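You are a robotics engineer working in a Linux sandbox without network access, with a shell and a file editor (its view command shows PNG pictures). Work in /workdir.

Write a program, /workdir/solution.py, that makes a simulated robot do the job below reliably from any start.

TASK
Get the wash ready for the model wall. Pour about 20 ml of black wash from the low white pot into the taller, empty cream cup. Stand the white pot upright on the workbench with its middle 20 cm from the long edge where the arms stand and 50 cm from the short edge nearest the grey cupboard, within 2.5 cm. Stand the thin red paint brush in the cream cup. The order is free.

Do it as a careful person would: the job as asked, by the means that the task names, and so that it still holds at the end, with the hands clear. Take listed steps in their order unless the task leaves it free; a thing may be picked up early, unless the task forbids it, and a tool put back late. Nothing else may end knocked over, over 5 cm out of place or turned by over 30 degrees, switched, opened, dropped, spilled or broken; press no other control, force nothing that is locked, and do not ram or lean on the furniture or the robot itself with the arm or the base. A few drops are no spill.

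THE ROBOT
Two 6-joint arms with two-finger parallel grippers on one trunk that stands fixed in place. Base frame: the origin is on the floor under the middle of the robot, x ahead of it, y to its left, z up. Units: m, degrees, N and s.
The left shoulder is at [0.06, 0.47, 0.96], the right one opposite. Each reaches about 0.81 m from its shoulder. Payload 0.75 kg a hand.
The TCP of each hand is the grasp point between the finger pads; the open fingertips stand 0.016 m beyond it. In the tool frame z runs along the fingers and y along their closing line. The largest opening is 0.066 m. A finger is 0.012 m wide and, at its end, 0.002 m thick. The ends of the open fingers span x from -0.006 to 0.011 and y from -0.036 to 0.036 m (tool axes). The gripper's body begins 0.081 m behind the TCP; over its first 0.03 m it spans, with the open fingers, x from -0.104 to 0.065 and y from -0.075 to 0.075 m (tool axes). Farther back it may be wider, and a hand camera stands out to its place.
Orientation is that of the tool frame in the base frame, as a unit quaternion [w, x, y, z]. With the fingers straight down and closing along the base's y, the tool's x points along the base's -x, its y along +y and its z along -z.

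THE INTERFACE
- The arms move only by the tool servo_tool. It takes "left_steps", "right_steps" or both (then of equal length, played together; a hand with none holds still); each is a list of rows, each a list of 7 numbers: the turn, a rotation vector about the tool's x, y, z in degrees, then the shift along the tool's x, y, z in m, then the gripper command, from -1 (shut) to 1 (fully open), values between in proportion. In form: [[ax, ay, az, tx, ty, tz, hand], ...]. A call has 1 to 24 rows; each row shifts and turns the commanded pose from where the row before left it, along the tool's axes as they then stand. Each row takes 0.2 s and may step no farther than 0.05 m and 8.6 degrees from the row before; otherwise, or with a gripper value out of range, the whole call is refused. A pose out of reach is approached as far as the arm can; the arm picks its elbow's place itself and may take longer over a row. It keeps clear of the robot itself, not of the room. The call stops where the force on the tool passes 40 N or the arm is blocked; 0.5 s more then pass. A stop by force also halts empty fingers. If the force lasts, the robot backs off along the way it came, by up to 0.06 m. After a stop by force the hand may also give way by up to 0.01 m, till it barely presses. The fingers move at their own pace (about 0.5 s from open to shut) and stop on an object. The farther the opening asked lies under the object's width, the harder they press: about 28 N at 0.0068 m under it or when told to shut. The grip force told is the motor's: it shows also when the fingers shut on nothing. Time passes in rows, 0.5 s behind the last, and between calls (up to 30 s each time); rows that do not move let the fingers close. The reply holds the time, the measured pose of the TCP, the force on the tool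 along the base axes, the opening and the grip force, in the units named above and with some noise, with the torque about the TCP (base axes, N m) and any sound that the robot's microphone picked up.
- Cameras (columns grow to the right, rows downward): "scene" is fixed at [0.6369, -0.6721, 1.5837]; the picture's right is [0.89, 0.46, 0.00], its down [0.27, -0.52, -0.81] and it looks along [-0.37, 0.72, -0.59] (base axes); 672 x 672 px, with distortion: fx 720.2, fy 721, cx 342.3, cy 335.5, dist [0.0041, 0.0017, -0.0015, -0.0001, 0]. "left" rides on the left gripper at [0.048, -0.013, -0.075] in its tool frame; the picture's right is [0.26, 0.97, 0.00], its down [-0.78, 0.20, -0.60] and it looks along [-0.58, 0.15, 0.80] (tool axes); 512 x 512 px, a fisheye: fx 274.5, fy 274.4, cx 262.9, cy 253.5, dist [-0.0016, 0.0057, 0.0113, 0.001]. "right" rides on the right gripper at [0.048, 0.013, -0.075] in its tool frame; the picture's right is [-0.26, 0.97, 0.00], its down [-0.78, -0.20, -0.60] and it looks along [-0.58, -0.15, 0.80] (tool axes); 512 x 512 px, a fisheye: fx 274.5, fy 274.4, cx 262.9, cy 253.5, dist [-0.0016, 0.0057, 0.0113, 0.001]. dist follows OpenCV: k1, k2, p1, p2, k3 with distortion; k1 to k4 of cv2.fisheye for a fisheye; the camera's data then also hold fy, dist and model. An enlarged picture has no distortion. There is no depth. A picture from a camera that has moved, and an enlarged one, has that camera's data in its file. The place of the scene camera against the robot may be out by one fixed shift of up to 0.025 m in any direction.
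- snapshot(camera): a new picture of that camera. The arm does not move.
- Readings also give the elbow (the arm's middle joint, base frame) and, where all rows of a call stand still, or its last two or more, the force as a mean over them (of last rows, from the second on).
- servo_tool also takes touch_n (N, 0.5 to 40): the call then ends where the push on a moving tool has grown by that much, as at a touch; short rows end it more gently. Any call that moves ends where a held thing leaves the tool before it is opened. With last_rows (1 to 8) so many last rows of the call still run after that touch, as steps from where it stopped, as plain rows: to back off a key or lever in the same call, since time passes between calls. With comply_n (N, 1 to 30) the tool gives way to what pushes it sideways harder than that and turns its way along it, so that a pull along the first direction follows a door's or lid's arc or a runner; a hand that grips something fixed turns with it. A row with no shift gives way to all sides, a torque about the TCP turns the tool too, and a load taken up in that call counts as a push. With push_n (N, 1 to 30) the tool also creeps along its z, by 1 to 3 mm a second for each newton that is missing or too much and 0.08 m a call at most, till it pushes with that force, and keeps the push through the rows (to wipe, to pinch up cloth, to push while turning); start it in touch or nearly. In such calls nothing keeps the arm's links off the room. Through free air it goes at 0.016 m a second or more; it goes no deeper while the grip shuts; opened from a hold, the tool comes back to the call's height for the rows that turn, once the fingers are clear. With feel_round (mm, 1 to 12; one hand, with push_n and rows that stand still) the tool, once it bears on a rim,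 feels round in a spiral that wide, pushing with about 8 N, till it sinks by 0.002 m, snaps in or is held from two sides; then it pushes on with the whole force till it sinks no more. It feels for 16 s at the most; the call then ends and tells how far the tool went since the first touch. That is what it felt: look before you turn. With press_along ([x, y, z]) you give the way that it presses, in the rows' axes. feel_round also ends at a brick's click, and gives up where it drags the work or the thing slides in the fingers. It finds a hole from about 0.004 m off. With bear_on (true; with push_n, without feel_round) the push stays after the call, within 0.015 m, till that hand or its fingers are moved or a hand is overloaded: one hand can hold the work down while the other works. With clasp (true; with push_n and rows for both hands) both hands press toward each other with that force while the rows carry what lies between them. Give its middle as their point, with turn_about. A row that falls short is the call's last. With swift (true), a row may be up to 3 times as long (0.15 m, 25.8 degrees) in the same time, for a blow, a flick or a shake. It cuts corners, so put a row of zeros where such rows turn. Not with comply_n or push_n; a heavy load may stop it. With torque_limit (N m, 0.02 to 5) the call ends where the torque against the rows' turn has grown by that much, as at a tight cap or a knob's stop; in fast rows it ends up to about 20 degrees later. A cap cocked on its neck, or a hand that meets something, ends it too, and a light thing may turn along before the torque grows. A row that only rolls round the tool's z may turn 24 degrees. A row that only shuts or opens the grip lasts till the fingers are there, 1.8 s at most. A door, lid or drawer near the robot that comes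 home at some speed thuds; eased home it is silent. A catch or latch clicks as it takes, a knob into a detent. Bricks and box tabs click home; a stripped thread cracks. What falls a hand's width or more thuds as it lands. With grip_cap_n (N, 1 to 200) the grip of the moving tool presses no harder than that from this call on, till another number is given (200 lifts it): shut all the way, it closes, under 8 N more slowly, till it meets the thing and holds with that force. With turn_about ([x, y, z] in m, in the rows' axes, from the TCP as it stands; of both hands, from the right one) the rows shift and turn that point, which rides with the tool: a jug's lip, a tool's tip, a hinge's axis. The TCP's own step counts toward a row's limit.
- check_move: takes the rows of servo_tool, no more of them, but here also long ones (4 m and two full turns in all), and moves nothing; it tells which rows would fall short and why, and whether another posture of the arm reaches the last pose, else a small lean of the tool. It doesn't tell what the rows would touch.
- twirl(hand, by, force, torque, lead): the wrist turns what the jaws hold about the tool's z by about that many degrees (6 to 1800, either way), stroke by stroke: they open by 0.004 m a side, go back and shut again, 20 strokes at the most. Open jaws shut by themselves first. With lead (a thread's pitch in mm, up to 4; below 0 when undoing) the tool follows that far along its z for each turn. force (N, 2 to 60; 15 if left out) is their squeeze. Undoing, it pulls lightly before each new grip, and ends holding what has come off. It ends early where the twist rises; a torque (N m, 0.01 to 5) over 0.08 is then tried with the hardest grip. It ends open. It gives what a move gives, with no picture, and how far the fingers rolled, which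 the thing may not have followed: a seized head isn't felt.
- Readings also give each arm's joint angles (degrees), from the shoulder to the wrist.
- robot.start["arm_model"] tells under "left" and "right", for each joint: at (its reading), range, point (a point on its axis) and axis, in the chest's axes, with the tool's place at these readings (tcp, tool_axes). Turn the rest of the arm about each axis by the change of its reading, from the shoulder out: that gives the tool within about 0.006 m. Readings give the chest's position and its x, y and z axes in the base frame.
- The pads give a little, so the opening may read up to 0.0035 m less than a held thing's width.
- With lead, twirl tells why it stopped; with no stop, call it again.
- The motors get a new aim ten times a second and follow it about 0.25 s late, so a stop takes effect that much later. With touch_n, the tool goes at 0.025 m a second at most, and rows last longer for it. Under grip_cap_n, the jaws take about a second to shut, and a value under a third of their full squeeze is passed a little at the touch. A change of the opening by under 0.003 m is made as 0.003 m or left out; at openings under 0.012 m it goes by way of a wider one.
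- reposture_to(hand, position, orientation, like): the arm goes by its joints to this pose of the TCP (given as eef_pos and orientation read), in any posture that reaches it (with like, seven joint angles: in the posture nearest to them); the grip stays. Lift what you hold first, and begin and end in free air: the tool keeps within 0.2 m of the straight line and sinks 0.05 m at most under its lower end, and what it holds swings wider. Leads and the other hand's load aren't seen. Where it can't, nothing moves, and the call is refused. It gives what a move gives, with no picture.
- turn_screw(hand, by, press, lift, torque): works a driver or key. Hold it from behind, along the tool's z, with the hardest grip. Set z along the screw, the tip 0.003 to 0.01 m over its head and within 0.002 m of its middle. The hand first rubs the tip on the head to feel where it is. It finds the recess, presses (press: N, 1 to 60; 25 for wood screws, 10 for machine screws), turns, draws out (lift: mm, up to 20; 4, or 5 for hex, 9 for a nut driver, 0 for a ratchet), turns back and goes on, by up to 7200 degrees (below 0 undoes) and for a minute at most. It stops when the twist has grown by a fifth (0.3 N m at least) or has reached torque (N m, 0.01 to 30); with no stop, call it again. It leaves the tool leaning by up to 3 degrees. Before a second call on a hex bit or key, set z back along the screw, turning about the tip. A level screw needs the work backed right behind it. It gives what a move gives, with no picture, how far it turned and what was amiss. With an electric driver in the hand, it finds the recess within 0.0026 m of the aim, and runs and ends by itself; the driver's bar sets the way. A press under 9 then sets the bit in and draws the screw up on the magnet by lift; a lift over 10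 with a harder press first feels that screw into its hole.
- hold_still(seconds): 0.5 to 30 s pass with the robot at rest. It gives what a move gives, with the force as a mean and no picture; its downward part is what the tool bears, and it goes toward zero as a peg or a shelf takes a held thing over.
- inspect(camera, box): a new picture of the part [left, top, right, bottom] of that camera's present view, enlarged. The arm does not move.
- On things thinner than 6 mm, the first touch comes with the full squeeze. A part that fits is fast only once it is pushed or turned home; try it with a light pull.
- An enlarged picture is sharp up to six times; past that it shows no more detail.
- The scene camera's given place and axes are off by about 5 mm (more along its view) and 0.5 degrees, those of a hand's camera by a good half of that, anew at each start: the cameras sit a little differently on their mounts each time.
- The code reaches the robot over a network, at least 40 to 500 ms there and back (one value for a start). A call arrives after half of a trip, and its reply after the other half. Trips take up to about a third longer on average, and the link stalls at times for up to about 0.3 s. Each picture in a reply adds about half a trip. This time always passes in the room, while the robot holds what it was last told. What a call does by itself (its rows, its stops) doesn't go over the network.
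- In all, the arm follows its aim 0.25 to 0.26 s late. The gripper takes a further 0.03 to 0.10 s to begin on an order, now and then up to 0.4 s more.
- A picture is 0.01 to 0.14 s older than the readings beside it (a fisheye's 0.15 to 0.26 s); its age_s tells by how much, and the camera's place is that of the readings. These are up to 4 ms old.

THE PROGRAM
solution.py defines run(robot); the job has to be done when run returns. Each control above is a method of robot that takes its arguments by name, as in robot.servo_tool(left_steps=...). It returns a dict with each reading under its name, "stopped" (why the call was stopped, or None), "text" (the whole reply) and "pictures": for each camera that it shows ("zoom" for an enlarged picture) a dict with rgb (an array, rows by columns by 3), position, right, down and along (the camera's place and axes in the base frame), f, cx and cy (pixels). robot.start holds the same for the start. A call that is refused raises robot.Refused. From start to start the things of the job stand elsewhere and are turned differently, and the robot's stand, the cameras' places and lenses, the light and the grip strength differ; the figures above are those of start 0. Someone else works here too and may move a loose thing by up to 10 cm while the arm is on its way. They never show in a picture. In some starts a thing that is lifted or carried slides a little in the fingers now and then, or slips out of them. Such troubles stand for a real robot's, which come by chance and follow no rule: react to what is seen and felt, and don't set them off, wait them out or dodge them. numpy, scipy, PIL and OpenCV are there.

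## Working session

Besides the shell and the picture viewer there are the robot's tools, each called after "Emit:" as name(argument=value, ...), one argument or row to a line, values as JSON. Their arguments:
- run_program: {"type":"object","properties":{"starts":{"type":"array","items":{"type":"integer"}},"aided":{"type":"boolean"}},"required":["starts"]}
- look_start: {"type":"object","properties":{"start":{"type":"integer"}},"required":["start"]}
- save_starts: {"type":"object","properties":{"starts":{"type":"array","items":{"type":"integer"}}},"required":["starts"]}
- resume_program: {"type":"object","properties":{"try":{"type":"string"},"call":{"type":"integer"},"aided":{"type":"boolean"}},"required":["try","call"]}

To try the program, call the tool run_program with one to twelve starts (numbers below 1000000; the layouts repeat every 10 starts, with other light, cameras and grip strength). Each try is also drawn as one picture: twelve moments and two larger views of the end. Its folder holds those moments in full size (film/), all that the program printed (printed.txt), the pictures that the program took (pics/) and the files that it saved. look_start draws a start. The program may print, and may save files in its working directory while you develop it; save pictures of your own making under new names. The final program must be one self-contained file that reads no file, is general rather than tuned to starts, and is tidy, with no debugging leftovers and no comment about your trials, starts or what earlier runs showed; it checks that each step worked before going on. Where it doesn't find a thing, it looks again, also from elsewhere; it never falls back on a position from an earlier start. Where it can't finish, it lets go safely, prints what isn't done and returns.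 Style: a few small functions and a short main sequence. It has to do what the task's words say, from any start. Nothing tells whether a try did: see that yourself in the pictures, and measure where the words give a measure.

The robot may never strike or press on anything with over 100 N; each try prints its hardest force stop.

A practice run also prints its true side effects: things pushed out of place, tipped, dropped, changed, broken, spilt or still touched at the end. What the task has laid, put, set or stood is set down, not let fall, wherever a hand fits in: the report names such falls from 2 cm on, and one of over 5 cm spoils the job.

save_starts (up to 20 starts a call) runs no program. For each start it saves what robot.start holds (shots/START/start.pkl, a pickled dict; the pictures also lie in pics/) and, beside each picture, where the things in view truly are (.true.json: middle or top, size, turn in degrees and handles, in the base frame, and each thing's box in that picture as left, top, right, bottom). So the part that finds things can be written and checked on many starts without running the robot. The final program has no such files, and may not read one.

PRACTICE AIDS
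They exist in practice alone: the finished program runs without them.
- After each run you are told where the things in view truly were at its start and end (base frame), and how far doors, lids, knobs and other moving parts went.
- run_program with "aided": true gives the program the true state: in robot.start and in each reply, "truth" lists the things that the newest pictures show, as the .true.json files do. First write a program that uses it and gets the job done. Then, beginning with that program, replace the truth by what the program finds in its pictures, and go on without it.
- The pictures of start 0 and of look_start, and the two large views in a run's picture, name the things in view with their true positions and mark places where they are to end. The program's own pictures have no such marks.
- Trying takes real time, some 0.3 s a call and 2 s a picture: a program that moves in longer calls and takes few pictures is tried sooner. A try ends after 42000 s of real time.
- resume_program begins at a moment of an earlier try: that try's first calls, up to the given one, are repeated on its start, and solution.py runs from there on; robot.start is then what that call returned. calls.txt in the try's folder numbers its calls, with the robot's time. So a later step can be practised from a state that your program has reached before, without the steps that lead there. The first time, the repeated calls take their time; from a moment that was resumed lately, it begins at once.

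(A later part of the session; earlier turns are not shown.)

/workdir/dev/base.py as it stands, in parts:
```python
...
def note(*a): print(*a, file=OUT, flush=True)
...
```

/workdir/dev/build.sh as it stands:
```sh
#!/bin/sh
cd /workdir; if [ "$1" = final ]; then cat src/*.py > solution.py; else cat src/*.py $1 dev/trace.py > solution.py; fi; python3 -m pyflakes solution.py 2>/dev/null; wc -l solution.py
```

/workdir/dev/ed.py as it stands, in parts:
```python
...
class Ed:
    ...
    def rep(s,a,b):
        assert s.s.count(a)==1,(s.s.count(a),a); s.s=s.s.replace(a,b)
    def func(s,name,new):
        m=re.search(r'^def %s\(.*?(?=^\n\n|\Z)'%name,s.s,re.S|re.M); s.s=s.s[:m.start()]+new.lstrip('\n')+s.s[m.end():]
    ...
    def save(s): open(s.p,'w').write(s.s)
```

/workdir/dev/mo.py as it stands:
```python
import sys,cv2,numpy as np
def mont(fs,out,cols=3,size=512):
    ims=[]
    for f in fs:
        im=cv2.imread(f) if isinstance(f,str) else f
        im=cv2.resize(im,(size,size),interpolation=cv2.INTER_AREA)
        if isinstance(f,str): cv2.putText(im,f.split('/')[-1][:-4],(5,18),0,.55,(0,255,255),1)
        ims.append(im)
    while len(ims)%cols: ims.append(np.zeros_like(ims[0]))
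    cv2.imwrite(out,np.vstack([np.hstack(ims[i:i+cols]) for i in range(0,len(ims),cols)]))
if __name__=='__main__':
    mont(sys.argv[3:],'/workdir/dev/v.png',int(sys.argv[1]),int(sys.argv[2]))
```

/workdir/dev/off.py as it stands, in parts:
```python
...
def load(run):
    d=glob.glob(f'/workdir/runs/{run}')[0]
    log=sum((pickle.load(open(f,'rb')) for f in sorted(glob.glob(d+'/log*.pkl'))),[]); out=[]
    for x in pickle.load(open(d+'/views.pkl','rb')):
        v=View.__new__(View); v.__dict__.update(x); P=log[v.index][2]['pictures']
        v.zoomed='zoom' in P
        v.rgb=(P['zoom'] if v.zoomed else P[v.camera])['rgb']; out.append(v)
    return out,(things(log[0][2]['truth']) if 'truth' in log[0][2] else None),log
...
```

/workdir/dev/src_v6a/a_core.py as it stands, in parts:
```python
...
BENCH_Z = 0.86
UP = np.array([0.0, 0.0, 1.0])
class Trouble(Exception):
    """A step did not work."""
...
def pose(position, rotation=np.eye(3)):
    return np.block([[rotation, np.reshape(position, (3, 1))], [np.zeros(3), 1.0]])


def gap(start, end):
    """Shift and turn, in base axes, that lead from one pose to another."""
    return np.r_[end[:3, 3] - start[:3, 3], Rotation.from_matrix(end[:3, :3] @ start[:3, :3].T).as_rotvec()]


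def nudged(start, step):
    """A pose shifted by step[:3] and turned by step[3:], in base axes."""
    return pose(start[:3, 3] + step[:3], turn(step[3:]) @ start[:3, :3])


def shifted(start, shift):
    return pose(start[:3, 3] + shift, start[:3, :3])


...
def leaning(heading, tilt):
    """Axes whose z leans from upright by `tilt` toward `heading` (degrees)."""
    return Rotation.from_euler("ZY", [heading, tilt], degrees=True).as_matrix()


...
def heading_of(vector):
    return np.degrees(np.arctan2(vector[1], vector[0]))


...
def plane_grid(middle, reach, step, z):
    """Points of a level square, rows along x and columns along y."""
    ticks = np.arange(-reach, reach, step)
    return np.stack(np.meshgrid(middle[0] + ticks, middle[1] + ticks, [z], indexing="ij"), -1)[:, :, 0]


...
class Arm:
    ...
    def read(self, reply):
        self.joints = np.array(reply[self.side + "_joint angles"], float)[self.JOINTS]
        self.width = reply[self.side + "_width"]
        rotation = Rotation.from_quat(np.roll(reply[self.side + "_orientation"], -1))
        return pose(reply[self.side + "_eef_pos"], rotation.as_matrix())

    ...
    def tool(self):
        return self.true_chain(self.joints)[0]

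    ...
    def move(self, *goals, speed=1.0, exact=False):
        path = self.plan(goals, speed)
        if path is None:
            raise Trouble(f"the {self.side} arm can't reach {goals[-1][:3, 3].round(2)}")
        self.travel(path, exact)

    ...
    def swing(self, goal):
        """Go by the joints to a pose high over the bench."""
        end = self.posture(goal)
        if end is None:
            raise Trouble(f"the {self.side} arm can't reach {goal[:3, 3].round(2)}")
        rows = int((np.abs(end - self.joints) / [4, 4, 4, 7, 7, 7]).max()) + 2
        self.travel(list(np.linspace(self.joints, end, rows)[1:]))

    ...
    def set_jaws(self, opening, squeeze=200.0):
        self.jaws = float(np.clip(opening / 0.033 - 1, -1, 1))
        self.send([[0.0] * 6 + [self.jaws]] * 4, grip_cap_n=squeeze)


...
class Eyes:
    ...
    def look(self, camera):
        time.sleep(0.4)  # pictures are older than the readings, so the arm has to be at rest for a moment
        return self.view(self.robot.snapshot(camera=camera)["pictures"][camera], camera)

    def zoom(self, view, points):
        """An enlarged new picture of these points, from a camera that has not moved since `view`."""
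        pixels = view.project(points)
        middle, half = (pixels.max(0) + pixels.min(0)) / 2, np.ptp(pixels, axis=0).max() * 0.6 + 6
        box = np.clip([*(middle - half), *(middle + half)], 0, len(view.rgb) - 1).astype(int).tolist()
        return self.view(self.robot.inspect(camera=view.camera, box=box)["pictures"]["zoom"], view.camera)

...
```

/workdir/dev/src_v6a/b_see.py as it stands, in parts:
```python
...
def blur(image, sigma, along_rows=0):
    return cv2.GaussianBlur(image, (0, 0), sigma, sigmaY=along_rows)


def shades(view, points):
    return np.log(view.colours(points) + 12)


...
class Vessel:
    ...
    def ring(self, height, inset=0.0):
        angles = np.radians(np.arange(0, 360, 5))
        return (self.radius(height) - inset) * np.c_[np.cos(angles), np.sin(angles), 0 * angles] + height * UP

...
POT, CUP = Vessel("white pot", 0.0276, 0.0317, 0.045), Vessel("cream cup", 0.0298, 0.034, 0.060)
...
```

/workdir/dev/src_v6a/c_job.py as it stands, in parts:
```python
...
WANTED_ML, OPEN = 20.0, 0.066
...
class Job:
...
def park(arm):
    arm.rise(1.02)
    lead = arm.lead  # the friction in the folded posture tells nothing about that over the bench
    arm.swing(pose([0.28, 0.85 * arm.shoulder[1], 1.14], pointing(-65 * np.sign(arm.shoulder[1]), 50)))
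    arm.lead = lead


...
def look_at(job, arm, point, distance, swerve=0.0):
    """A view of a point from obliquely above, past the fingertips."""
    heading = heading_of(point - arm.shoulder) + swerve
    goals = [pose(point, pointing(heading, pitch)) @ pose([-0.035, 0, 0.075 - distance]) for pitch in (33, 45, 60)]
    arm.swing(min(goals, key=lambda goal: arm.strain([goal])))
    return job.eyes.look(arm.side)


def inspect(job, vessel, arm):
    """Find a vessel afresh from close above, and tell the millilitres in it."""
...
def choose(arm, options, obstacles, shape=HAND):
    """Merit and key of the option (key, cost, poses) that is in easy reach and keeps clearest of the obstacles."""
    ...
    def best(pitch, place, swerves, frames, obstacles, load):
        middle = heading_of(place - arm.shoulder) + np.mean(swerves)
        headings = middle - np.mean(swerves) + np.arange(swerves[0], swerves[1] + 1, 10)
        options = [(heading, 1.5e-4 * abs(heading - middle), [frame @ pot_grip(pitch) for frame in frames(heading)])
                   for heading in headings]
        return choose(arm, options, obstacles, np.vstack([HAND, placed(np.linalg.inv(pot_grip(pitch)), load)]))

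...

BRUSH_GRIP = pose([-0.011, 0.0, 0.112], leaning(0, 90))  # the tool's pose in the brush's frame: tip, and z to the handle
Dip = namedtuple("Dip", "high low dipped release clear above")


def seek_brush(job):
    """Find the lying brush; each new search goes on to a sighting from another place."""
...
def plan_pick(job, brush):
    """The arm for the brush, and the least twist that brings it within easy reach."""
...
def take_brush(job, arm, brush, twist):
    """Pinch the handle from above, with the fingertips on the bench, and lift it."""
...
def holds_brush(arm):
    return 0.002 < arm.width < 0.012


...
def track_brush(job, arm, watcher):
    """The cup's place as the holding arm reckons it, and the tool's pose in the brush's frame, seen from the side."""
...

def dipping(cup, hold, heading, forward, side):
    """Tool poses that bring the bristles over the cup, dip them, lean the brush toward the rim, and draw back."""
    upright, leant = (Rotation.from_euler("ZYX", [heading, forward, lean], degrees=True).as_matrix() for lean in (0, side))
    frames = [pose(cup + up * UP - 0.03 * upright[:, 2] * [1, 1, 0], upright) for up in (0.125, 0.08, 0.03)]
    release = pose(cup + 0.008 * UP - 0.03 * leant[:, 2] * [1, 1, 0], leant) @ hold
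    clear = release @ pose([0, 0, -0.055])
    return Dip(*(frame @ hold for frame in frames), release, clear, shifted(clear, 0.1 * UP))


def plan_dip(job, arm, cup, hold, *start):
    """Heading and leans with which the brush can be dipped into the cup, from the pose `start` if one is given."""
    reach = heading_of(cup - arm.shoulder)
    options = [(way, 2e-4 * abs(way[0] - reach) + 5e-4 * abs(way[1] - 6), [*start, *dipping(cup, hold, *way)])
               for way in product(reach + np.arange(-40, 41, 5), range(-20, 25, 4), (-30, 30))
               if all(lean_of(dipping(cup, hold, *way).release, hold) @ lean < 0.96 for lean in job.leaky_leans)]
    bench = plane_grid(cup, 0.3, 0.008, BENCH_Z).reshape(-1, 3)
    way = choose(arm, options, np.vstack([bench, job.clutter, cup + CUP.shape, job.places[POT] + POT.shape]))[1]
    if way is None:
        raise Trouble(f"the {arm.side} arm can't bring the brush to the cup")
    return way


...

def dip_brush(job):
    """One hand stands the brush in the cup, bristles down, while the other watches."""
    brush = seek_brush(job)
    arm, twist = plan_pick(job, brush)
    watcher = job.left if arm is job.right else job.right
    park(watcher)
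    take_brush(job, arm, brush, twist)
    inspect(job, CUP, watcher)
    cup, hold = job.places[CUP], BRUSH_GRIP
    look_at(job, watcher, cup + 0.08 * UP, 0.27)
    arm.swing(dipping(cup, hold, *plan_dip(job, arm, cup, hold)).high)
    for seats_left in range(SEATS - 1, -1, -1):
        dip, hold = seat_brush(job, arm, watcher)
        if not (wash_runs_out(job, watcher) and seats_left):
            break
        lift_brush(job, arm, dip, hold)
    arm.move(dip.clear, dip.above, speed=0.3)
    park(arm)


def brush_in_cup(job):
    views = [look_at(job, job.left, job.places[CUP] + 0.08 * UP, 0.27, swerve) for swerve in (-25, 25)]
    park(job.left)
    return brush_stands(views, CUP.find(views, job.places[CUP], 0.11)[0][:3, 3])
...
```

Emit:
run_program(
  starts=[77,102,105,107,93,94,99,95],
  aided=true,
)

```text
start 77: the program ran to its end; ended at 501 s after 238 calls; force stops 0; side effects: none; picture: runs/034_start77/film.png
truly, at the start (base frame, m): wash pot middle [0.665, 0.197, 0.883], turned 14.0 degrees; mixing cup middle [0.384, 0.125, 0.89], turned 167.0 degrees; workbench top [0.7, -0.14, 0.86], turned 90.0 degrees; red paint brush middle [0.309, -0.182, 0.867], turned 91.0 degrees; lid middle [0.35, 0.3, 0.953], turned 65.0 degrees; lid middle [0.358, 0.358, 0.953], turned 77.0 degrees; black paint bottle middle [0.35, 0.3, 0.909], turned 65.0 degrees; model wall middle [0.406, -0.1, 0.895], turned 137.0 degrees; lid middle [0.35, 0.416, 0.953], turned 89.0 degrees; white paint bottle middle [0.358, 0.358, 0.909], turned 77.0 degrees; long palette middle [0.393, 0.034, 0.864], turned 90.0 degrees; square palette middle [0.448, -0.038, 0.864], turned 90.0 degrees; grey paint bottle middle [0.35, 0.416, 0.909], turned 89.0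 degrees; cracked wall end middle [0.453, -0.145, 0.88], turned 137.0 degrees; lid middle [0.358, 0.474, 0.953], turned 101.0 degrees; small model wall middle [0.47, 0.33, 0.889], turned -84.0 degrees
truly, at the end (base frame, m): wash pot middle [0.502, 0.196, 0.883], turned 0.0 degrees; mixing cup middle [0.394, 0.118, 0.89], turned 168.0 degrees; workbench top [0.7, -0.14, 0.86], turned 90.0 degrees; red paint brush middle [0.379, 0.149, 0.93], turned -64.0 degrees; lid middle [0.35, 0.416, 0.953], turned 89.0 degrees; lid middle [0.358, 0.358, 0.953], turned 77.0 degrees; lid middle [0.358, 0.474, 0.953], turned 101.0 degrees; lid middle [0.35, 0.3, 0.953], turned 65.0 degrees; lid middle [0.35, 0.532, 0.953], turned 113.0 degrees; grey paint bottle middle [0.35, 0.416, 0.909], turned 89.0 degrees; white paint bottle middle [0.358, 0.358, 0.909], turned 77.0 degrees; umber paint bottle middle [0.358, 0.474, 0.909], turned 101.0 degrees; black paint bottle middle [0.35, 0.3, 0.909], turned 65.0 degrees; ochre paint bottle middle [0.35, 0.532, 0.909], turned 113.0 degrees; dryer speed switch middle [0.437, -0.426, 0.91], slid to 0.0 (shut 0.0, open 0.02); dryer heat switch middle [0.431, -0.374, 0.902], slid to 0.01 (shut 0.0, open 0.02)
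truly, parts that move: dryer heat switch slides from 0 (shut) to 20 (open) mm: 10 at the start, 10 to 10 on the way, 10 at the end; dryer speed switch slides from 0 (shut) to 20 (open) mm: 0 at the start, 0 to 0 on the way, 0 at the end; water spray bottle trigger turns from 0 (shut) to 20 (open) degrees: -0 at the start, -0 to -0 on the way, -0 at the end
cup 0.0; pot 35.8; cup 19.6; pot 17.1; By their levels, the pot has given 19 ml and the cup holds 20 ml.
cup 19.7;

start 102: the program ran to its end; ended at 418 s after 231 calls; force stops 0; side effects: none; picture: runs/034_start102/film.png
truly, at the start (base frame, m): wash pot middle [0.645, 0.276, 0.883], turned 95.0 degrees; mixing cup middle [0.448, 0.172, 0.89], turned -75.0 degrees; workbench top [0.75, -0.09, 0.86], turned 90.0 degrees; red paint brush middle [0.359, -0.132, 0.867], turned 91.0 degrees; lid middle [0.4, 0.35, 0.953], turned 65.0 degrees; lid middle [0.408, 0.408, 0.953], turned 77.0 degrees; black paint bottle middle [0.4, 0.35, 0.909], turned 65.0 degrees; lid middle [0.4, 0.466, 0.953], turned 89.0 degrees; white paint bottle middle [0.408, 0.408, 0.909], turned 77.0 degrees; grey paint bottle middle [0.4, 0.466, 0.909], turned 89.0 degrees; lid middle [0.408, 0.524, 0.953], turned 101.0 degrees; dryer speed switch middle [0.487, -0.376, 0.91], slid to 0.0 (shut 0.0, open 0.02); small model wall middle [0.52, 0.38, 0.889], turned -84.0 degrees; dryer heat switch middle [0.481, -0.324, 0.902], slid to 0.01 (shut 0.0, open 0.02); umber paint bottle middle [0.408, 0.524, 0.909], turned 101.0 degrees; hair dryer middle [0.537, -0.369, 0.9], turned 6.0 degrees
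truly, at the end (base frame, m): wash pot middle [0.549, 0.238, 0.883], turned 88.0 degrees; mixing cup middle [0.446, 0.177, 0.89], turned -75.0 degrees; workbench top [0.75, -0.09, 0.86], turned 90.0 degrees; red paint brush middle [0.435, 0.209, 0.93], turned -73.0 degrees; lid middle [0.408, 0.408, 0.953], turned 77.0 degrees; lid middle [0.4, 0.35, 0.953], turned 65.0 degrees; lid middle [0.4, 0.466, 0.953], turned 89.0 degrees; lid middle [0.408, 0.524, 0.953], turned 101.0 degrees; white paint bottle middle [0.408, 0.408, 0.909], turned 77.0 degrees; black paint bottle middle [0.4, 0.35, 0.909], turned 65.0 degrees; grey paint bottle middle [0.4, 0.466, 0.909], turned 89.0 degrees; lid middle [0.4, 0.582, 0.953], turned 113.0 degrees; umber paint bottle middle [0.408, 0.524, 0.909], turned 101.0 degrees; dryer speed switch middle [0.487, -0.376, 0.91], slid to 0.0 (shut 0.0, open 0.02); ochre paint bottle middle [0.4, 0.582, 0.909], turned 113.0 degrees; dryer heat switch middle [0.481, -0.324, 0.902], slid to 0.01 (shut 0.0, open 0.02)
truly, parts that move: dryer speed switch slides from 0 (shut) to 20 (open) mm: 0 at the start, 0 to 0 on the way, 0 at the end; dryer heat switch slides from 0 (shut) to 20 (open) mm: 10 at the start, 10 to 10 on the way, 10 at the end; water spray bottle trigger turns from 0 (shut) to 20 (open) degrees: -0 at the start, -0 to -0 on the way, -0 at the end
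cup 0.0; pot 40.8; cup 18.0; pot 20.9; By their levels, the pot has given 20 ml and the cup holds 18 ml.
cup 20.3;

start 105: the program ran to its end; ended at 445 s after 240 calls; force stops 0; side effects: none; picture: runs/034_start105/film.png
truly, at the start (base frame, m): wash pot middle [0.493, 0.172, 0.883], turned 98.0 degrees; mixing cup middle [0.352, 0.097, 0.89], turned -19.0 degrees; workbench top [0.7, -0.19, 0.86], turned 90.0 degrees; red paint brush middle [0.309, -0.232, 0.867], turned 91.0 degrees; lid middle [0.35, 0.25, 0.953], turned 65.0 degrees; lid middle [0.358, 0.308, 0.953], turned 77.0 degrees; black paint bottle middle [0.35, 0.25, 0.909], turned 65.0 degrees; model wall middle [0.406, -0.15, 0.895], turned 137.0 degrees; long palette middle [0.393, -0.016, 0.864], turned 90.0 degrees; foam offcut middle [0.33, 0.032, 0.861], turned 140.0 degrees; white paint bottle middle [0.358, 0.308, 0.909], turned 77.0 degrees; lid middle [0.35, 0.366, 0.953], turned 89.0 degrees; square palette middle [0.448, -0.088, 0.864], turned 90.0 degrees; cracked wall end middle [0.453, -0.194, 0.88], turned 137.0 degrees; grey paint bottle middle [0.35, 0.366, 0.909], turned 89.0 degrees; rinse tin middle [0.528, -0.035, 0.901], turned 90.0 degrees
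truly, at the end (base frame, m): wash pot middle [0.5, 0.151, 0.883], turned 96.0 degrees; mixing cup middle [0.35, 0.098, 0.89], turned -14.0 degrees; workbench top [0.7, -0.19, 0.86], turned 90.0 degrees; red paint brush middle [0.335, 0.129, 0.93], turned -65.0 degrees; lid middle [0.358, 0.308, 0.953], turned 77.0 degrees; lid middle [0.35, 0.25, 0.953], turned 65.0 degrees; grey paint bottle middle [0.35, 0.366, 0.909], turned 89.0 degrees; ochre paint bottle middle [0.35, 0.482, 0.909], turned 113.0 degrees; white paint bottle middle [0.358, 0.308, 0.909], turned 77.0 degrees; dryer heat switch middle [0.431, -0.424, 0.902], slid to 0.01 (shut 0.0, open 0.02); dryer speed switch middle [0.437, -0.476, 0.91], slid to 0.0 (shut 0.0, open 0.02); black paint bottle middle [0.35, 0.25, 0.909], turned 65.0 degrees; hair dryer middle [0.487, -0.469, 0.9], turned 6.0 degrees; small model wall middle [0.47, 0.281, 0.889], turned -84.0 degrees; bare foam block middle [0.51, 0.421, 0.892], turned -102.0 degrees; water spray bottle middle [0.54, 0.57, 0.972], turned 150.0 degrees
truly, parts that move: dryer heat switch slides from 0 (shut) to 20 (open) mm: 10 at the start, 10 to 10 on the way, 10 at the end; dryer speed switch slides from 0 (shut) to 20 (open) mm: 0 at the start, 0 to 0 on the way, 0 at the end; water spray bottle trigger turns from 0 (shut) to 20 (open) degrees: -0 at the start, -0 to -0 on the way, -0 at the end
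cup 0.0; pot 37.0; cup 18.0; pot 17.6; By their levels, the pot has given 19 ml and the cup holds 18 ml.
cup 20.2;

start 107: the program ran to its end; ended at 451 s after 238 calls; force stops 0; side effects: something was spilt; picture: runs/034_start107/film.png
truly, at the start (base frame, m): wash pot middle [0.665, 0.197, 0.883], turned 14.0 degrees; mixing cup middle [0.384, 0.125, 0.89], turned 167.0 degrees; workbench top [0.7, -0.14, 0.86], turned 90.0 degrees; red paint brush middle [0.309, -0.182, 0.867], turned 91.0 degrees; lid middle [0.35, 0.3, 0.953], turned 65.0 degrees; lid middle [0.358, 0.358, 0.953], turned 77.0 degrees; black paint bottle middle [0.35, 0.3, 0.909], turned 65.0 degrees; model wall middle [0.406, -0.1, 0.895], turned 137.0 degrees; lid middle [0.35, 0.416, 0.953], turned 89.0 degrees; white paint bottle middle [0.358, 0.358, 0.909], turned 77.0 degrees; long palette middle [0.393, 0.034, 0.864], turned 90.0 degrees; square palette middle [0.448, -0.038, 0.864], turned 90.0 degrees; cracked wall end middle [0.453, -0.145, 0.88], turned 137.0 degrees; grey paint bottle middle [0.35, 0.416, 0.909], turned 89.0 degrees; small model wall middle [0.47, 0.33, 0.889], turned -84.0 degrees; lid middle [0.358, 0.474, 0.953], turned 101.0 degrees
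truly, at the end (base frame, m): wash pot middle [0.5, 0.201, 0.883], turned 30.0 degrees; mixing cup middle [0.396, 0.117, 0.89], turned 167.0 degrees; workbench top [0.7, -0.14, 0.86], turned 90.0 degrees; red paint brush middle [0.381, 0.149, 0.93], turned -65.0 degrees; lid middle [0.35, 0.416, 0.953], turned 89.0 degrees; lid middle [0.358, 0.358, 0.953], turned 77.0 degrees; lid middle [0.358, 0.474, 0.953], turned 101.0 degrees; lid middle [0.35, 0.3, 0.953], turned 65.0 degrees; lid middle [0.35, 0.532, 0.953], turned 113.0 degrees; grey paint bottle middle [0.35, 0.416, 0.909], turned 89.0 degrees; white paint bottle middle [0.358, 0.358, 0.909], turned 77.0 degrees; umber paint bottle middle [0.358, 0.474, 0.909], turned 101.0 degrees; black paint bottle middle [0.35, 0.3, 0.909], turned 65.0 degrees; ochre paint bottle middle [0.35, 0.532, 0.909], turned 113.0 degrees; dryer speed switch middle [0.437, -0.426, 0.91], slid to 0.0 (shut 0.0, open 0.02); dryer heat switch middle [0.431, -0.374, 0.902], slid to 0.01 (shut 0.0, open 0.02)
truly, parts that move: dryer heat switch slides from 0 (shut) to 20 (open) mm: 10 at the start, 10 to 10 on the way, 10 at the end; dryer speed switch slides from 0 (shut) to 20 (open) mm: 0 at the start, 0 to 0 on the way, 0 at the end; water spray bottle trigger turns from 0 (shut) to 20 (open) degrees: -0 at the start, -0 to -0 on the way, -0 at the end
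cup 0.0; pot 39.3; cup 20.0; pot 19.1; By their levels, the pot has given 20 ml and the cup holds 20 ml.
cup 21.7;

start 93: the program ran to its end; ended at 436 s after 239 calls; force stops 0; side effects: none; picture: runs/034_start93/film.png
truly, at the start (base frame, m): wash pot middle [0.693, 0.221, 0.883], turned -21.0 degrees; mixing cup middle [0.342, 0.175, 0.89], turned -173.0 degrees; workbench top [0.7, -0.14, 0.86], turned 90.0 degrees; red paint brush middle [0.309, -0.182, 0.867], turned 91.0 degrees; lid middle [0.35, 0.3, 0.953], turned 65.0 degrees; lid middle [0.358, 0.358, 0.953], turned 77.0 degrees; black paint bottle middle [0.35, 0.3, 0.909], turned 65.0 degrees; lid middle [0.35, 0.416, 0.953], turned 89.0 degrees; white paint bottle middle [0.358, 0.358, 0.909], turned 77.0 degrees; grey paint bottle middle [0.35, 0.416, 0.909], turned 89.0 degrees; lid middle [0.358, 0.474, 0.953], turned 101.0 degrees; dryer speed switch middle [0.437, -0.426, 0.91], slid to 0.0 (shut 0.0, open 0.02); small model wall middle [0.47, 0.33, 0.889], turned -84.0 degrees; dryer heat switch middle [0.431, -0.374, 0.902], slid to 0.01 (shut 0.0, open 0.02); umber paint bottle middle [0.358, 0.474, 0.909], turned 101.0 degrees; hair dryer middle [0.487, -0.419, 0.9], turned 6.0 degrees
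truly, at the end (base frame, m): wash pot middle [0.504, 0.201, 0.883], turned -53.0 degrees; mixing cup middle [0.337, 0.178, 0.89], turned -170.0 degrees; workbench top [0.7, -0.14, 0.86], turned 90.0 degrees; red paint brush middle [0.304, 0.189, 0.93], turned -17.0 degrees; lid middle [0.35, 0.416, 0.953], turned 89.0 degrees; lid middle [0.358, 0.358, 0.953], turned 77.0 degrees; lid middle [0.358, 0.474, 0.953], turned 101.0 degrees; lid middle [0.35, 0.3, 0.953], turned 65.0 degrees; grey paint bottle middle [0.35, 0.416, 0.909], turned 89.0 degrees; white paint bottle middle [0.358, 0.358, 0.909], turned 77.0 degrees; umber paint bottle middle [0.358, 0.474, 0.909], turned 101.0 degrees; black paint bottle middle [0.35, 0.3, 0.909], turned 65.0 degrees; ochre paint bottle middle [0.35, 0.532, 0.909], turned 113.0 degrees; dryer speed switch middle [0.437, -0.426, 0.91], slid to 0.0 (shut 0.0, open 0.02); dryer heat switch middle [0.431, -0.374, 0.902], slid to 0.01 (shut 0.0, open 0.02); hair dryer middle [0.487, -0.419, 0.9], turned 6.0 degrees
truly, parts that move: dryer speed switch slides from 0 (shut) to 20 (open) mm: 0 at the start, 0 to 0 on the way, 0 at the end; dryer heat switch slides from 0 (shut) to 20 (open) mm: 10 at the start, 10 to 10 on the way, 10 at the end; water spray bottle trigger turns from 0 (shut) to 20 (open) degrees: -0 at the start, -0 to -0 on the way, -0 at the end
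cup 0.0; pot 43.9; cup 20.7; pot 23.2; By their levels, the pot has given 21 ml and the cup holds 21 ml.
cup 22.3;

start 94: the program ran to its end; ended at 476 s after 247 calls; force stops 0; side effects: none; picture: runs/034_start94/film.png
truly, at the start (base frame, m): wash pot middle [0.655, 0.2, 0.883], turned -74.0 degrees; mixing cup middle [0.391, 0.174, 0.89], turned -106.0 degrees; workbench top [0.7, -0.14, 0.86], turned 90.0 degrees; red paint brush middle [0.309, -0.182, 0.867], turned 91.0 degrees; lid middle [0.35, 0.3, 0.953], turned 65.0 degrees; lid middle [0.358, 0.358, 0.953], turned 77.0 degrees; black paint bottle middle [0.35, 0.3, 0.909], turned 65.0 degrees; model wall middle [0.406, -0.1, 0.895], turned 137.0 degrees; lid middle [0.35, 0.416, 0.953], turned 89.0 degrees; white paint bottle middle [0.358, 0.358, 0.909], turned 77.0 degrees; long palette middle [0.393, 0.034, 0.864], turned 90.0 degrees; square palette middle [0.448, -0.038, 0.864], turned 90.0 degrees; grey paint bottle middle [0.35, 0.416, 0.909], turned 89.0 degrees; cracked wall end middle [0.453, -0.145, 0.88], turned 137.0 degrees; lid middle [0.358, 0.474, 0.953], turned 101.0 degrees; small model wall middle [0.47, 0.33, 0.889], turned -84.0 degrees
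truly, at the end (base frame, m): wash pot middle [0.501, 0.196, 0.883], turned -136.0 degrees; mixing cup middle [0.386, 0.173, 0.89], turned -107.0 degrees; workbench top [0.7, -0.14, 0.86], turned 90.0 degrees; red paint brush middle [0.42, 0.181, 0.931], turned -167.0 degrees; lid middle [0.35, 0.416, 0.953], turned 89.0 degrees; lid middle [0.358, 0.358, 0.953], turned 77.0 degrees; lid middle [0.35, 0.3, 0.953], turned 65.0 degrees; grey paint bottle middle [0.35, 0.416, 0.909], turned 89.0 degrees; white paint bottle middle [0.358, 0.358, 0.909], turned 77.0 degrees; black paint bottle middle [0.35, 0.3, 0.909], turned 65.0 degrees; ochre paint bottle middle [0.35, 0.532, 0.909], turned 113.0 degrees; dryer speed switch middle [0.437, -0.426, 0.91], slid to 0.0 (shut 0.0, open 0.02); dryer heat switch middle [0.431, -0.374, 0.902], slid to 0.01 (shut 0.0, open 0.02); hair dryer middle [0.487, -0.419, 0.9], turned 6.0 degrees; small model wall middle [0.47, 0.33, 0.889], turned -84.0 degrees; bare foam block middle [0.51, 0.47, 0.892], turned -102.0 degrees
truly, parts that move: dryer heat switch slides from 0 (shut) to 20 (open) mm: 10 at the start, 10 to 10 on the way, 10 at the end; dryer speed switch slides from 0 (shut) to 20 (open) mm: 0 at the start, 0 to 0 on the way, 0 at the end; water spray bottle trigger turns from 0 (shut) to 20 (open) degrees: -0 at the start, -0 to -0 on the way, -0 at the end
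cup 0.0; pot 37.5; cup 21.4; pot 18.6; By their levels, the pot has given 19 ml and the cup holds 21 ml.
cup 20.4;

start 99: the program ran to its end; ended at 477 s after 244 calls; force stops 0; side effects: none; picture: runs/034_start99/film.png
truly, at the start (base frame, m): wash pot middle [0.633, 0.138, 0.883], turned -40.0 degrees; mixing cup middle [0.399, 0.13, 0.89], turned -34.0 degrees; workbench top [0.75, -0.19, 0.86], turned 90.0 degrees; red paint brush middle [0.359, -0.232, 0.867], turned 91.0 degrees; lid middle [0.4, 0.482, 0.953], turned 113.0 degrees; brush pot middle [0.425, 0.57, 0.913], turned 90.0 degrees; model wall middle [0.456, -0.15, 0.895], turned 137.0 degrees; long palette middle [0.443, -0.016, 0.864], turned 90.0 degrees; ochre paint bottle middle [0.4, 0.482, 0.909], turned 113.0 degrees; lid middle [0.408, 0.424, 0.953], turned 101.0 degrees; square palette middle [0.498, -0.088, 0.864], turned 90.0 degrees; cracked wall end middle [0.503, -0.195, 0.88], turned 137.0 degrees; umber paint bottle middle [0.408, 0.424, 0.909], turned 101.0 degrees; rinse tin middle [0.578, -0.035, 0.901], turned 90.0 degrees; lid middle [0.4, 0.366, 0.953], turned 89.0 degrees; lid middle [0.4, 0.25, 0.953], turned 65.0 degrees
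truly, at the end (base frame, m): wash pot middle [0.555, 0.152, 0.883], turned -43.0 degrees; mixing cup middle [0.403, 0.124, 0.89], turned -38.0 degrees; workbench top [0.75, -0.19, 0.86], turned 90.0 degrees; red paint brush middle [0.387, 0.155, 0.931], turned -60.0 degrees; lid middle [0.4, 0.366, 0.953], turned 89.0 degrees; lid middle [0.408, 0.424, 0.953], turned 101.0 degrees; lid middle [0.4, 0.482, 0.953], turned 113.0 degrees; lid middle [0.408, 0.308, 0.953], turned 77.0 degrees; lid middle [0.4, 0.25, 0.953], turned 65.0 degrees; grey paint bottle middle [0.4, 0.366, 0.909], turned 89.0 degrees; umber paint bottle middle [0.408, 0.424, 0.909], turned 101.0 degrees; ochre paint bottle middle [0.4, 0.482, 0.909], turned 113.0 degrees; white paint bottle middle [0.408, 0.308, 0.909], turned 77.0 degrees; black paint bottle middle [0.4, 0.25, 0.909], turned 65.0 degrees; dryer heat switch middle [0.481, -0.424, 0.902], slid to 0.01 (shut 0.0, open 0.02); dryer speed switch middle [0.487, -0.476, 0.91], slid to 0.0 (shut 0.0, open 0.02)
truly, parts that move: dryer heat switch slides from 0 (shut) to 20 (open) mm: 10 at the start, 10 to 10 on the way, 10 at the end; dryer speed switch slides from 0 (shut) to 20 (open) mm: 0 at the start, 0 to 0 on the way, 0 at the end; water spray bottle trigger turns from 0 (shut) to 20 (open) degrees: -0 at the start, -0 to -0 on the way, -0 at the end
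cup 0.0; pot 35.3; cup 18.2; pot 15.1; By their levels, the pot has given 20 ml and the cup holds 18 ml.
cup 20.5;

start 95: the program ran to its end; ended at 431 s after 239 calls; force stops 0; side effects: none; picture: runs/034_start95/film.png
truly, at the start (base frame, m): wash pot middle [0.493, 0.172, 0.883], turned 98.0 degrees; mixing cup middle [0.352, 0.097, 0.89], turned -19.0 degrees; workbench top [0.7, -0.19, 0.86], turned 90.0 degrees; red paint brush middle [0.309, -0.232, 0.867], turned 91.0 degrees; lid middle [0.35, 0.25, 0.953], turned 65.0 degrees; lid middle [0.358, 0.308, 0.953], turned 77.0 degrees; black paint bottle middle [0.35, 0.25, 0.909], turned 65.0 degrees; lid middle [0.35, 0.366, 0.953], turned 89.0 degrees; white paint bottle middle [0.358, 0.308, 0.909], turned 77.0 degrees; model wall middle [0.406, -0.15, 0.895], turned 137.0 degrees; grey paint bottle middle [0.35, 0.366, 0.909], turned 89.0 degrees; lid middle [0.358, 0.424, 0.953], turned 101.0 degrees; long palette middle [0.393, -0.016, 0.864], turned 90.0 degrees; square palette middle [0.448, -0.088, 0.864], turned 90.0 degrees; small model wall middle [0.47, 0.281, 0.889], turned -84.0 degrees; umber paint bottle middle [0.358, 0.424, 0.909], turned 101.0 degrees
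truly, at the end (base frame, m): wash pot middle [0.501, 0.15, 0.883], turned 92.0 degrees; mixing cup middle [0.352, 0.099, 0.89], turned -16.0 degrees; workbench top [0.7, -0.19, 0.86], turned 90.0 degrees; red paint brush middle [0.337, 0.13, 0.931], turned -57.0 degrees; lid middle [0.35, 0.366, 0.953], turned 89.0 degrees; lid middle [0.358, 0.424, 0.953], turned 101.0 degrees; lid middle [0.358, 0.308, 0.953], turned 77.0 degrees; lid middle [0.35, 0.25, 0.953], turned 65.0 degrees; grey paint bottle middle [0.35, 0.366, 0.909], turned 89.0 degrees; umber paint bottle middle [0.358, 0.424, 0.909], turned 101.0 degrees; ochre paint bottle middle [0.35, 0.482, 0.909], turned 113.0 degrees; white paint bottle middle [0.358, 0.308, 0.909], turned 77.0 degrees; dryer heat switch middle [0.431, -0.424, 0.902], slid to 0.01 (shut 0.0, open 0.02); dryer speed switch middle [0.437, -0.476, 0.91], slid to 0.0 (shut 0.0, open 0.02); black paint bottle middle [0.35, 0.25, 0.909], turned 65.0 degrees; hair dryer middle [0.487, -0.469, 0.9], turned 6.0 degrees
truly, parts that move: dryer heat switch slides from 0 (shut) to 20 (open) mm: 10 at the start, 10 to 10 on the way, 10 at the end; dryer speed switch slides from 0 (shut) to 20 (open) mm: 0 at the start, 0 to 0 on the way, 0 at the end; water spray bottle trigger turns from 0 (shut) to 20 (open) degrees: -0 at the start, -0 to -0 on the way, -0 at the end
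cup 0.0; pot 40.0; cup 21.5; pot 20.4; By their levels, the pot has given 20 ml and the cup holds 21 ml.
cup 14.8;
```

```bash
cd /workdir; for s in 77 102 105 107 93 94 99 95; do echo "== $s"; grep -E "^EXP" runs/034_start$s/notes.txt | cut -c5- | tr '\n' ';'; echo; done
```

```text
== 77
off [ 2.2 -0.3  1.3];start 1497 z30 c384,125,167;dipped 1176 z3 c384,125,167;out 1771 z29 c384,125,167;stirred 1686 z5 c384,124,166;out 1796 z30 c384,124,166;pressed 1945 z3 c384,124,166;out 1473 z30 c384,123,166;touching 531 z18 c380,126,165;nudged 1617 z24 c380,126,165;nudged 1789 z25 c389,121,167;touching 1848 z19 c386,124,167;nudged 2095 z25 c386,124,166;nudged 1782 z23 c394,118,168;released 1251 z0 c394,118,168;later 1221 z0 c394,118,168;
== 102
off [ 1.3 -0.1  2.8];start 1498 z33 c448,172,-75;dipped 1012 z10 c448,172,-75;out 1956 z30 c448,172,-75;stirred 1198 z11 c448,172,-75;out 1158 z34 c448,172,-75;pressed 1177 z3 c448,173,-75;out 1665 z28 c448,172,-75;touching 729 z22 c443,178,-74;nudged 1113 z31 c443,178,-74;nudged 694 z27 c447,174,-74;touching 426 z22 c442,180,-74;nudged 985 z25 c442,180,-74;nudged 680 z27 c446,177,-74;released 796 z0 c446,177,-75;later 741 z0 c446,177,-75;
== 105
off [ 3.2 -1.1  0.3];start 1302 z30 c352,97,-19;dipped 1253 z3 c352,97,-19;out 1407 z31 c352,97,-19;stirred 1671 z5 c352,95,-19;out 1864 z28 c352,95,-19;pressed 1530 z3 c352,96,-19;out 1596 z28 c352,95,-19;touching 623 z20 c346,100,-16;nudged 1129 z23 c346,100,-16;nudged 1170 z26 c351,96,-16;touching 546 z18 c346,101,-15;nudged 758 z22 c346,101,-15;nudged 1275 z23 c351,98,-14;released 1324 z0 c350,98,-14;later 1197 z0 c350,98,-14;
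== 107
off [2.4 0.4 0.9];start 1679 z28 c384,125,167;dipped 1448 z3 c384,125,167;out 1327 z29 c384,125,167;stirred 1604 z6 c384,124,167;out 1651 z29 c384,124,167;pressed 1680 z3 c384,125,167;out 2025 z31 c384,124,167;touching 830 z18 c381,127,166;nudged 1128 z25 c381,127,166;nudged 1503 z24 c390,121,167;touching 1212 z19 c388,123,166;nudged 1722 z25 c388,123,166;nudged 1724 z25 c396,117,167;released 852 z0 c396,117,167;later 1008 z0 c396,117,167;
== 93
off [ 2.1 -0.8  1. ];start 1971 z27 c342,175,-173;dipped 1008 z3 c342,175,-173;out 2121 z27 c342,174,-173;stirred 1334 z3 c337,172,-175;out 1366 z27 c336,172,-175;pressed 881 z3 c336,172,-175;out 1472 z30 c336,171,-175;touching 366 z19 c328,176,-173;nudged 643 z18 c328,176,-173;nudged 1108 z22 c336,175,-173;touching 261 z17 c329,178,-171;nudged 305 z23 c329,178,-171;nudged 1215 z21 c337,178,-170;released 1139 z1 c337,178,-170;later 1857 z1 c337,178,-170;
== 94
off [ 3.5 -0.9  1. ];start 1075 z30 c391,174,-106;dipped 1476 z4 c391,174,-106;out 1296 z34 c391,174,-106;stirred 766 z8 c383,166,-109;out 1021 z28 c383,166,-109;pressed 871 z3 c383,167,-109;out 1066 z29 c383,166,-109;touching 485 z19 c376,171,-107;nudged 486 z21 c376,171,-107;nudged 926 z24 c385,171,-108;touching 587 z19 c379,173,-106;nudged 645 z26 c379,173,-106;nudged 1273 z25 c386,173,-107;released 1027 z0 c386,173,-107;later 1098 z0 c386,173,-107;
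== 99
off [ 2.4 -1.3  0.6];start 1507 z25 c399,130,-35;dipped 1050 z3 c399,131,-35;out 1410 z28 c399,130,-35;stirred 1678 z4 c401,128,-36;out 1753 z27 c401,127,-36;pressed 1000 z3 c401,128,-36;out 1289 z31 c401,127,-36;touching 896 z19 c397,131,-38;nudged 1327 z23 c397,131,-38;nudged 1208 z23 c402,126,-38;touching 925 z20 c398,130,-39;nudged 991 z25 c398,130,-39;nudged 1125 z26 c403,124,-38;released 1678 z0 c403,124,-38;later 1137 z0 c403,124,-38;
== 95
off [1.9 0.4 2.1];start 1129 z31 c352,97,-19;dipped 1074 z6 c352,97,-19;out 1563 z30 c352,97,-19;stirred 829 z7 c352,97,-19;out 1535 z31 c352,97,-19;pressed 1014 z3 c352,98,-19;out 1593 z31 c352,97,-19;touching 1043 z20 c346,102,-17;nudged 714 z24 c346,102,-17;nudged 1064 z24 c352,98,-16;touching 364 z21 c347,102,-16;nudged 766 z23 c347,102,-16;nudged 1198 z25 c352,99,-16;released 871 z1 c352,99,-16;later 862 z1 c352,99,-16;
```

```bash
cd /workdir; cat runs/0[23]*_start*/notes.txt | grep " mv " | grep " right " | awk '{w=$NF+0; if (w<0.012) c[sprintf("%.4f",w)]++} END {for (k in c) print k, c[k]}' | sort | tr '\n' ';'; echo; grep -B3 -A3 "TROUBLE" runs/030_start96/notes.txt | cut -c1-60,130-200 | head -30; grep -h "EXTRA" runs/0[23]*_start*/notes.txt | cut -d' ' -f3- | cut -c1-120| sort | uniq -c; grep -h "^STOP" runs/0[23]*_start*/notes.txt | cut -d' ' -f7- | cut -c1-100| sort | uniq -c
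```

```text
0.0000 43;0.0008 1;0.0009 2;0.0016 2;0.0017 2;0.0020 2;0.0021 9;0.0022 15;0.0023 22;0.0024 7;0.0025 6;0.0026 21;0.0027 13;0.0029 13;0.0030 41;0.0035 9;0.0036 9;0.0037 8;0.0038 26;0.0039 9;0.0040 7;0.0041 40;0.0042 12;0.0043 9;0.0054 19;0.0056 8;0.0057 9;0.0058 20;0.0059 51;0.0060 50;0.0061 315;0.0062 396;0.0063 281;0.0064 82;0.0065 49;0.0076 1;
      3 {'heard': 'thud'}
      6 {'heard': 'thud, thud'}
      1 {'heard': 'thud, thud, thud'}
    187 {'stops so far': '1, the hardest at 40 N'}
    112 (left hand): the force on the tool changed by as much as was asked; the commanded pose now lies on t
      2 (left hand): the force on the tool passed its limit at 40 N (the readings are from after the stop); 
    104 (right hand): the force on the tool changed by as much as was asked; the commanded pose now lies on 
      2 (right hand): the held thing left the tool; the commanded pose is now the measured one
```

```bash
cd /workdir; cat > dev/t63.py <<'EOF'
exec(open('/workdir/dev/off.py').read())
D=pickle.load(open('/workdir/dev/seats.pkl','rb'))
LEAK=[(102,0),(102,1),(105,0),(107,0),(97,2)]
for sig in (1.0,1.5):
  quiet=[];leak=[]
  for d in D:
    grid=plane_grid(d['cup'],0.075,0.0005,BENCH_Z); best=[]
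    for c in (0,1):
        rays=d['pos'][c]-grid
        mask=(np.linalg.norm((grid+rays*.06/rays[...,2:]-d['cup'])[...,:2],axis=-1)>CUP.rim+0.004)&((grid-d['cup'])@d['m']<0)&(np.linalg.norm(grid-d['cup'],axis=-1)<0.065)
        L=[blur(np.log(i[c].astype(np.float32)+12),2*sig)[mask] for i in d['ims']]
        best.append([np.sort(np.linalg.norm(l-L[0]-np.median(l-L[0],0),axis=1))[-40] for l in L[1:]])
    (leak if (d['s'],d['n']) in LEAK else quiet).append(np.max(best,0))
  print(sig,'quiet',np.sort(np.max(quiet,1))[[0,20,-4,-3,-2,-1]],'\nleak',np.array(leak)[:,0])
EOF
OMP_NUM_THREADS=1 python3 dev/t63.py
```

```text
1.0 quiet [0.0256 0.079  0.1525 0.159  0.265  0.5117] 
leak [0.5933 1.1172 0.7639 0.3625 1.1579]
1.5 quiet [0.0175 0.0515 0.1137 0.1208 0.192  0.4135] 
leak [0.5387 0.8726 0.6653 0.2969 0.9674]
```

```bash
cd /workdir; cp dev/src_v5/c_job.py src/c_job.py; cat > /tmp/e.py <<'EOF'
exec(open('/workdir/dev/ed.py').read()); e=Ed('c_job.py')
e.rep('''BRUSH_GRIP = pose([-0.011, 0.0, 0.112], leaning(0, 90))  # the tool's pose in the brush's frame: tip, and z to the handle
''','''BRUSH_GRIP = pose([-0.011, 0.0, 0.112], leaning(0, 90))  # the tool's pose in the brush's frame: tip, and z to the handle
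Dip = namedtuple("Dip", "high low dipped release retake clear above")
''')
e.rep("return 0.002 < arm.width < 0.012","return 0.0005 < arm.width < 0.012")
e.func('dipping','''
def dipping(cup, hold, heading, forward, side):
    """Tool poses that bring the bristles over the cup, dip them, lean the brush toward the rim, and draw back."""
    upright, leant = (Rotation.from_euler("ZYX", [heading, forward, lean], degrees=True).as_matrix() for lean in (0, side))
    frames = [pose(cup + up * UP - 0.03 * upright[:, 2] * [1, 1, 0], upright) for up in (0.125, 0.08, 0.03)]
    release = pose(cup + 0.008 * UP - 0.03 * leant[:, 2] * [1, 1, 0], leant) @ hold
    retake, clear = (release @ pose([0, 0, ahead]) for ahead in (0.007, -0.055))
    return Dip(*(frame @ hold for frame in frames), release, retake, clear, shifted(clear, 0.1 * UP))
''')
e.func('plan_dip','''
def clearest(job, arm, cup, options):
    """The key of the option in which the hand with the brush keeps clearest of the bench and all that is on it."""
    bench = plane_grid(cup, 0.3, 0.008, BENCH_Z).reshape(-1, 3)
    key = choose(arm, options, np.vstack([bench, job.clutter, cup + CUP.shape, job.places[POT] + POT.shape]))[1]
    if key is None:
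        raise Trouble(f"the {arm.side} arm can't bring the brush to the cup")
    return key


def plan_dip(job, arm, cup, hold, *start):
    """Heading and leans with which the brush can be dipped into the cup, from the pose `start` if one is given."""
    reach = heading_of(cup - arm.shoulder)
    options = [(way, 2e-4 * abs(way[0] - reach) + 5e-4 * abs(way[1] - 6), [*start, *dipping(cup, hold, *way)])
               for way in product(reach + np.arange(-40, 41, 5), range(-20, 25, 4), (-30, 30))]
    return clearest(job, arm, cup, options)


def wash_runs_out(job, views, hand):
    """Watch the bench by the bristles, across the cup from the hand; True as soon as a wet patch grows there."""
    cup = job.places[CUP]
    grid = plane_grid(cup, 0.065, 0.001, BENCH_Z)
    by_bristles = (np.linalg.norm(grid - cup, axis=-1) < 0.065) & ((grid - cup) @ (hand - cup) < 0)

    def colours(view):
        rays = view.position - grid
        past_mouth = np.linalg.norm((grid - cup + CUP.height * rays / rays[..., 2:])[..., :2], axis=-1) > CUP.rim + 0.005
        return blur(shades(job.eyes.zoom(view, cup + CUP.ring(0.0, -0.035)), grid), 1.3)[by_bristles & past_mouth]

    firsts = [colours(view) for view in views]
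    for pause in (0.3, 0.3, 0.5, 1.0, 1.5, 2.0, 2.0):
        time.sleep(pause)
        for view, first in zip(views, firsts):
            change = colours(view) - first
            if np.sum(np.linalg.norm(change - np.median(change, 0), axis=1) > 0.18) > 12:
                return True
    return False


def leave_brush(job, arm, watcher, cup, hold, way):
    """Let the leaning brush go; if wash then runs out of the cup, seat the bristles farther round its floor."""
    views = [job.eyes.look(camera) for camera in ("scene", watcher.side)]
    dips = {swerve: dipping(cup, hold, way[0] + swerve, *way[1:]) for swerve in (0, -12, 12, -24, 24)}
    dip = dips.pop(0)
    arm.set_jaws(OPEN)
    while len(dips) > 1 and wash_runs_out(job, views, arm.tool[:3, 3]):
        print("Wash seems to run out of the cup, so the brush is seated anew.")
        arm.jaws = -1.0  # they shut during the first four rows
        arm.move(*[dip.retake] * 4, shifted(dip.retake, 0.006 * UP), speed=0.3)
        dip = dips.pop(clearest(job, arm, cup, [(swerve, 3e-4 * abs(swerve), dips[swerve][-3:]) for swerve in dips]))
        arm.move(shifted(dip.retake, 0.006 * UP), speed=0.25)
        arm.set_jaws(OPEN)
    arm.move(dip.clear, dip.above, speed=0.3)
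''')
e.func('dip_brush','''
def dip_brush(job):
    """One hand stands the brush in the cup, bristles down, while the other watches."""
    brush = seek_brush(job)
    arm, twist = plan_pick(job, brush)
    watcher = job.left if arm is job.right else job.right
    park(watcher)
    take_brush(job, arm, brush, twist)
    inspect(job, CUP, watcher)
    cup, hold = job.places[CUP], BRUSH_GRIP
    look_at(job, watcher, cup + 0.08 * UP, 0.27)
    arm.swing(dipping(cup, hold, *plan_dip(job, arm, cup, hold)).high)
    cup, hold = track_brush(job, arm, watcher)
    way = plan_dip(job, arm, cup, hold, arm.tool)
    arm.move(*dipping(cup, hold, *way)[:2], speed=0.3, exact=True)
    cup, hold = track_brush(job, arm, watcher)
    dip = dipping(cup, hold, *way)
    arm.move(dip.dipped, speed=0.3, exact=True)
    for share in (0.4, 0.7, 1.0):
        arm.move(nudged(dip.dipped, share * gap(dip.dipped, dip.release)), speed=0.25)
    leave_brush(job, arm, watcher, cup, hold, way)
    park(arm)
''')
e.save()
EOF
python3 /tmp/e.py
cat > dev/exp4.py <<'EOF'


# ---- experiment: forced quick re-seats (aided, for measuring)
def _T(job):
    T = job.robot.log[-1][2]["truth"]; T = {t["name"]: t for t in (T if isinstance(T, list) else T["things"])}
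    return T.get("red paint brush"), T.get("mixing cup")
def _state(job):
    b, c = _T(job)
    if not b or not c: return "?"
    m = (np.array(b["centre"]) - c["centre"]) * 1000
    return "%d,%d,%d y%d c%d,%d,%d" % (*m.round(), b["yaw"], round(c["centre"][0] * 1000), round(c["centre"][1] * 1000), c["yaw"])
_wro = wash_runs_out
def wash_runs_out(job, views, hand):
    n = len(job.robot.log)
    r = _wro(job, views, hand)
    note("EXP", "LEAK" if r else "dry", n, len(job.robot.log) - n, _state(job))
    return True
_cl = clearest
def clearest(job, arm, cup, options):
    r = _cl(job, arm, cup, options)
    if len(options) < 9: note("EXP held w%.1f" % (arm.width * 1000), _state(job).split(" y")[0], "to", r)
    return r
_lb = leave_brush
def leave_brush(job, arm, watcher, *a):
    _lb(job, arm, watcher, *a)
    b, c = _T(job); views = [job.eyes.look(camera) for camera in ("scene", watcher.side)]; b, c = _T(job)
    n = len(job.robot.log)
    note("EXP end", _wro(job, views, job.places[CUP] + np.array(b["centre"]) - c["centre"]), n, _state(job))
def stand_pot(job):
    pass
EOF
dev/build.sh dev/exp4.py
```

```text
1205 solution.py
```

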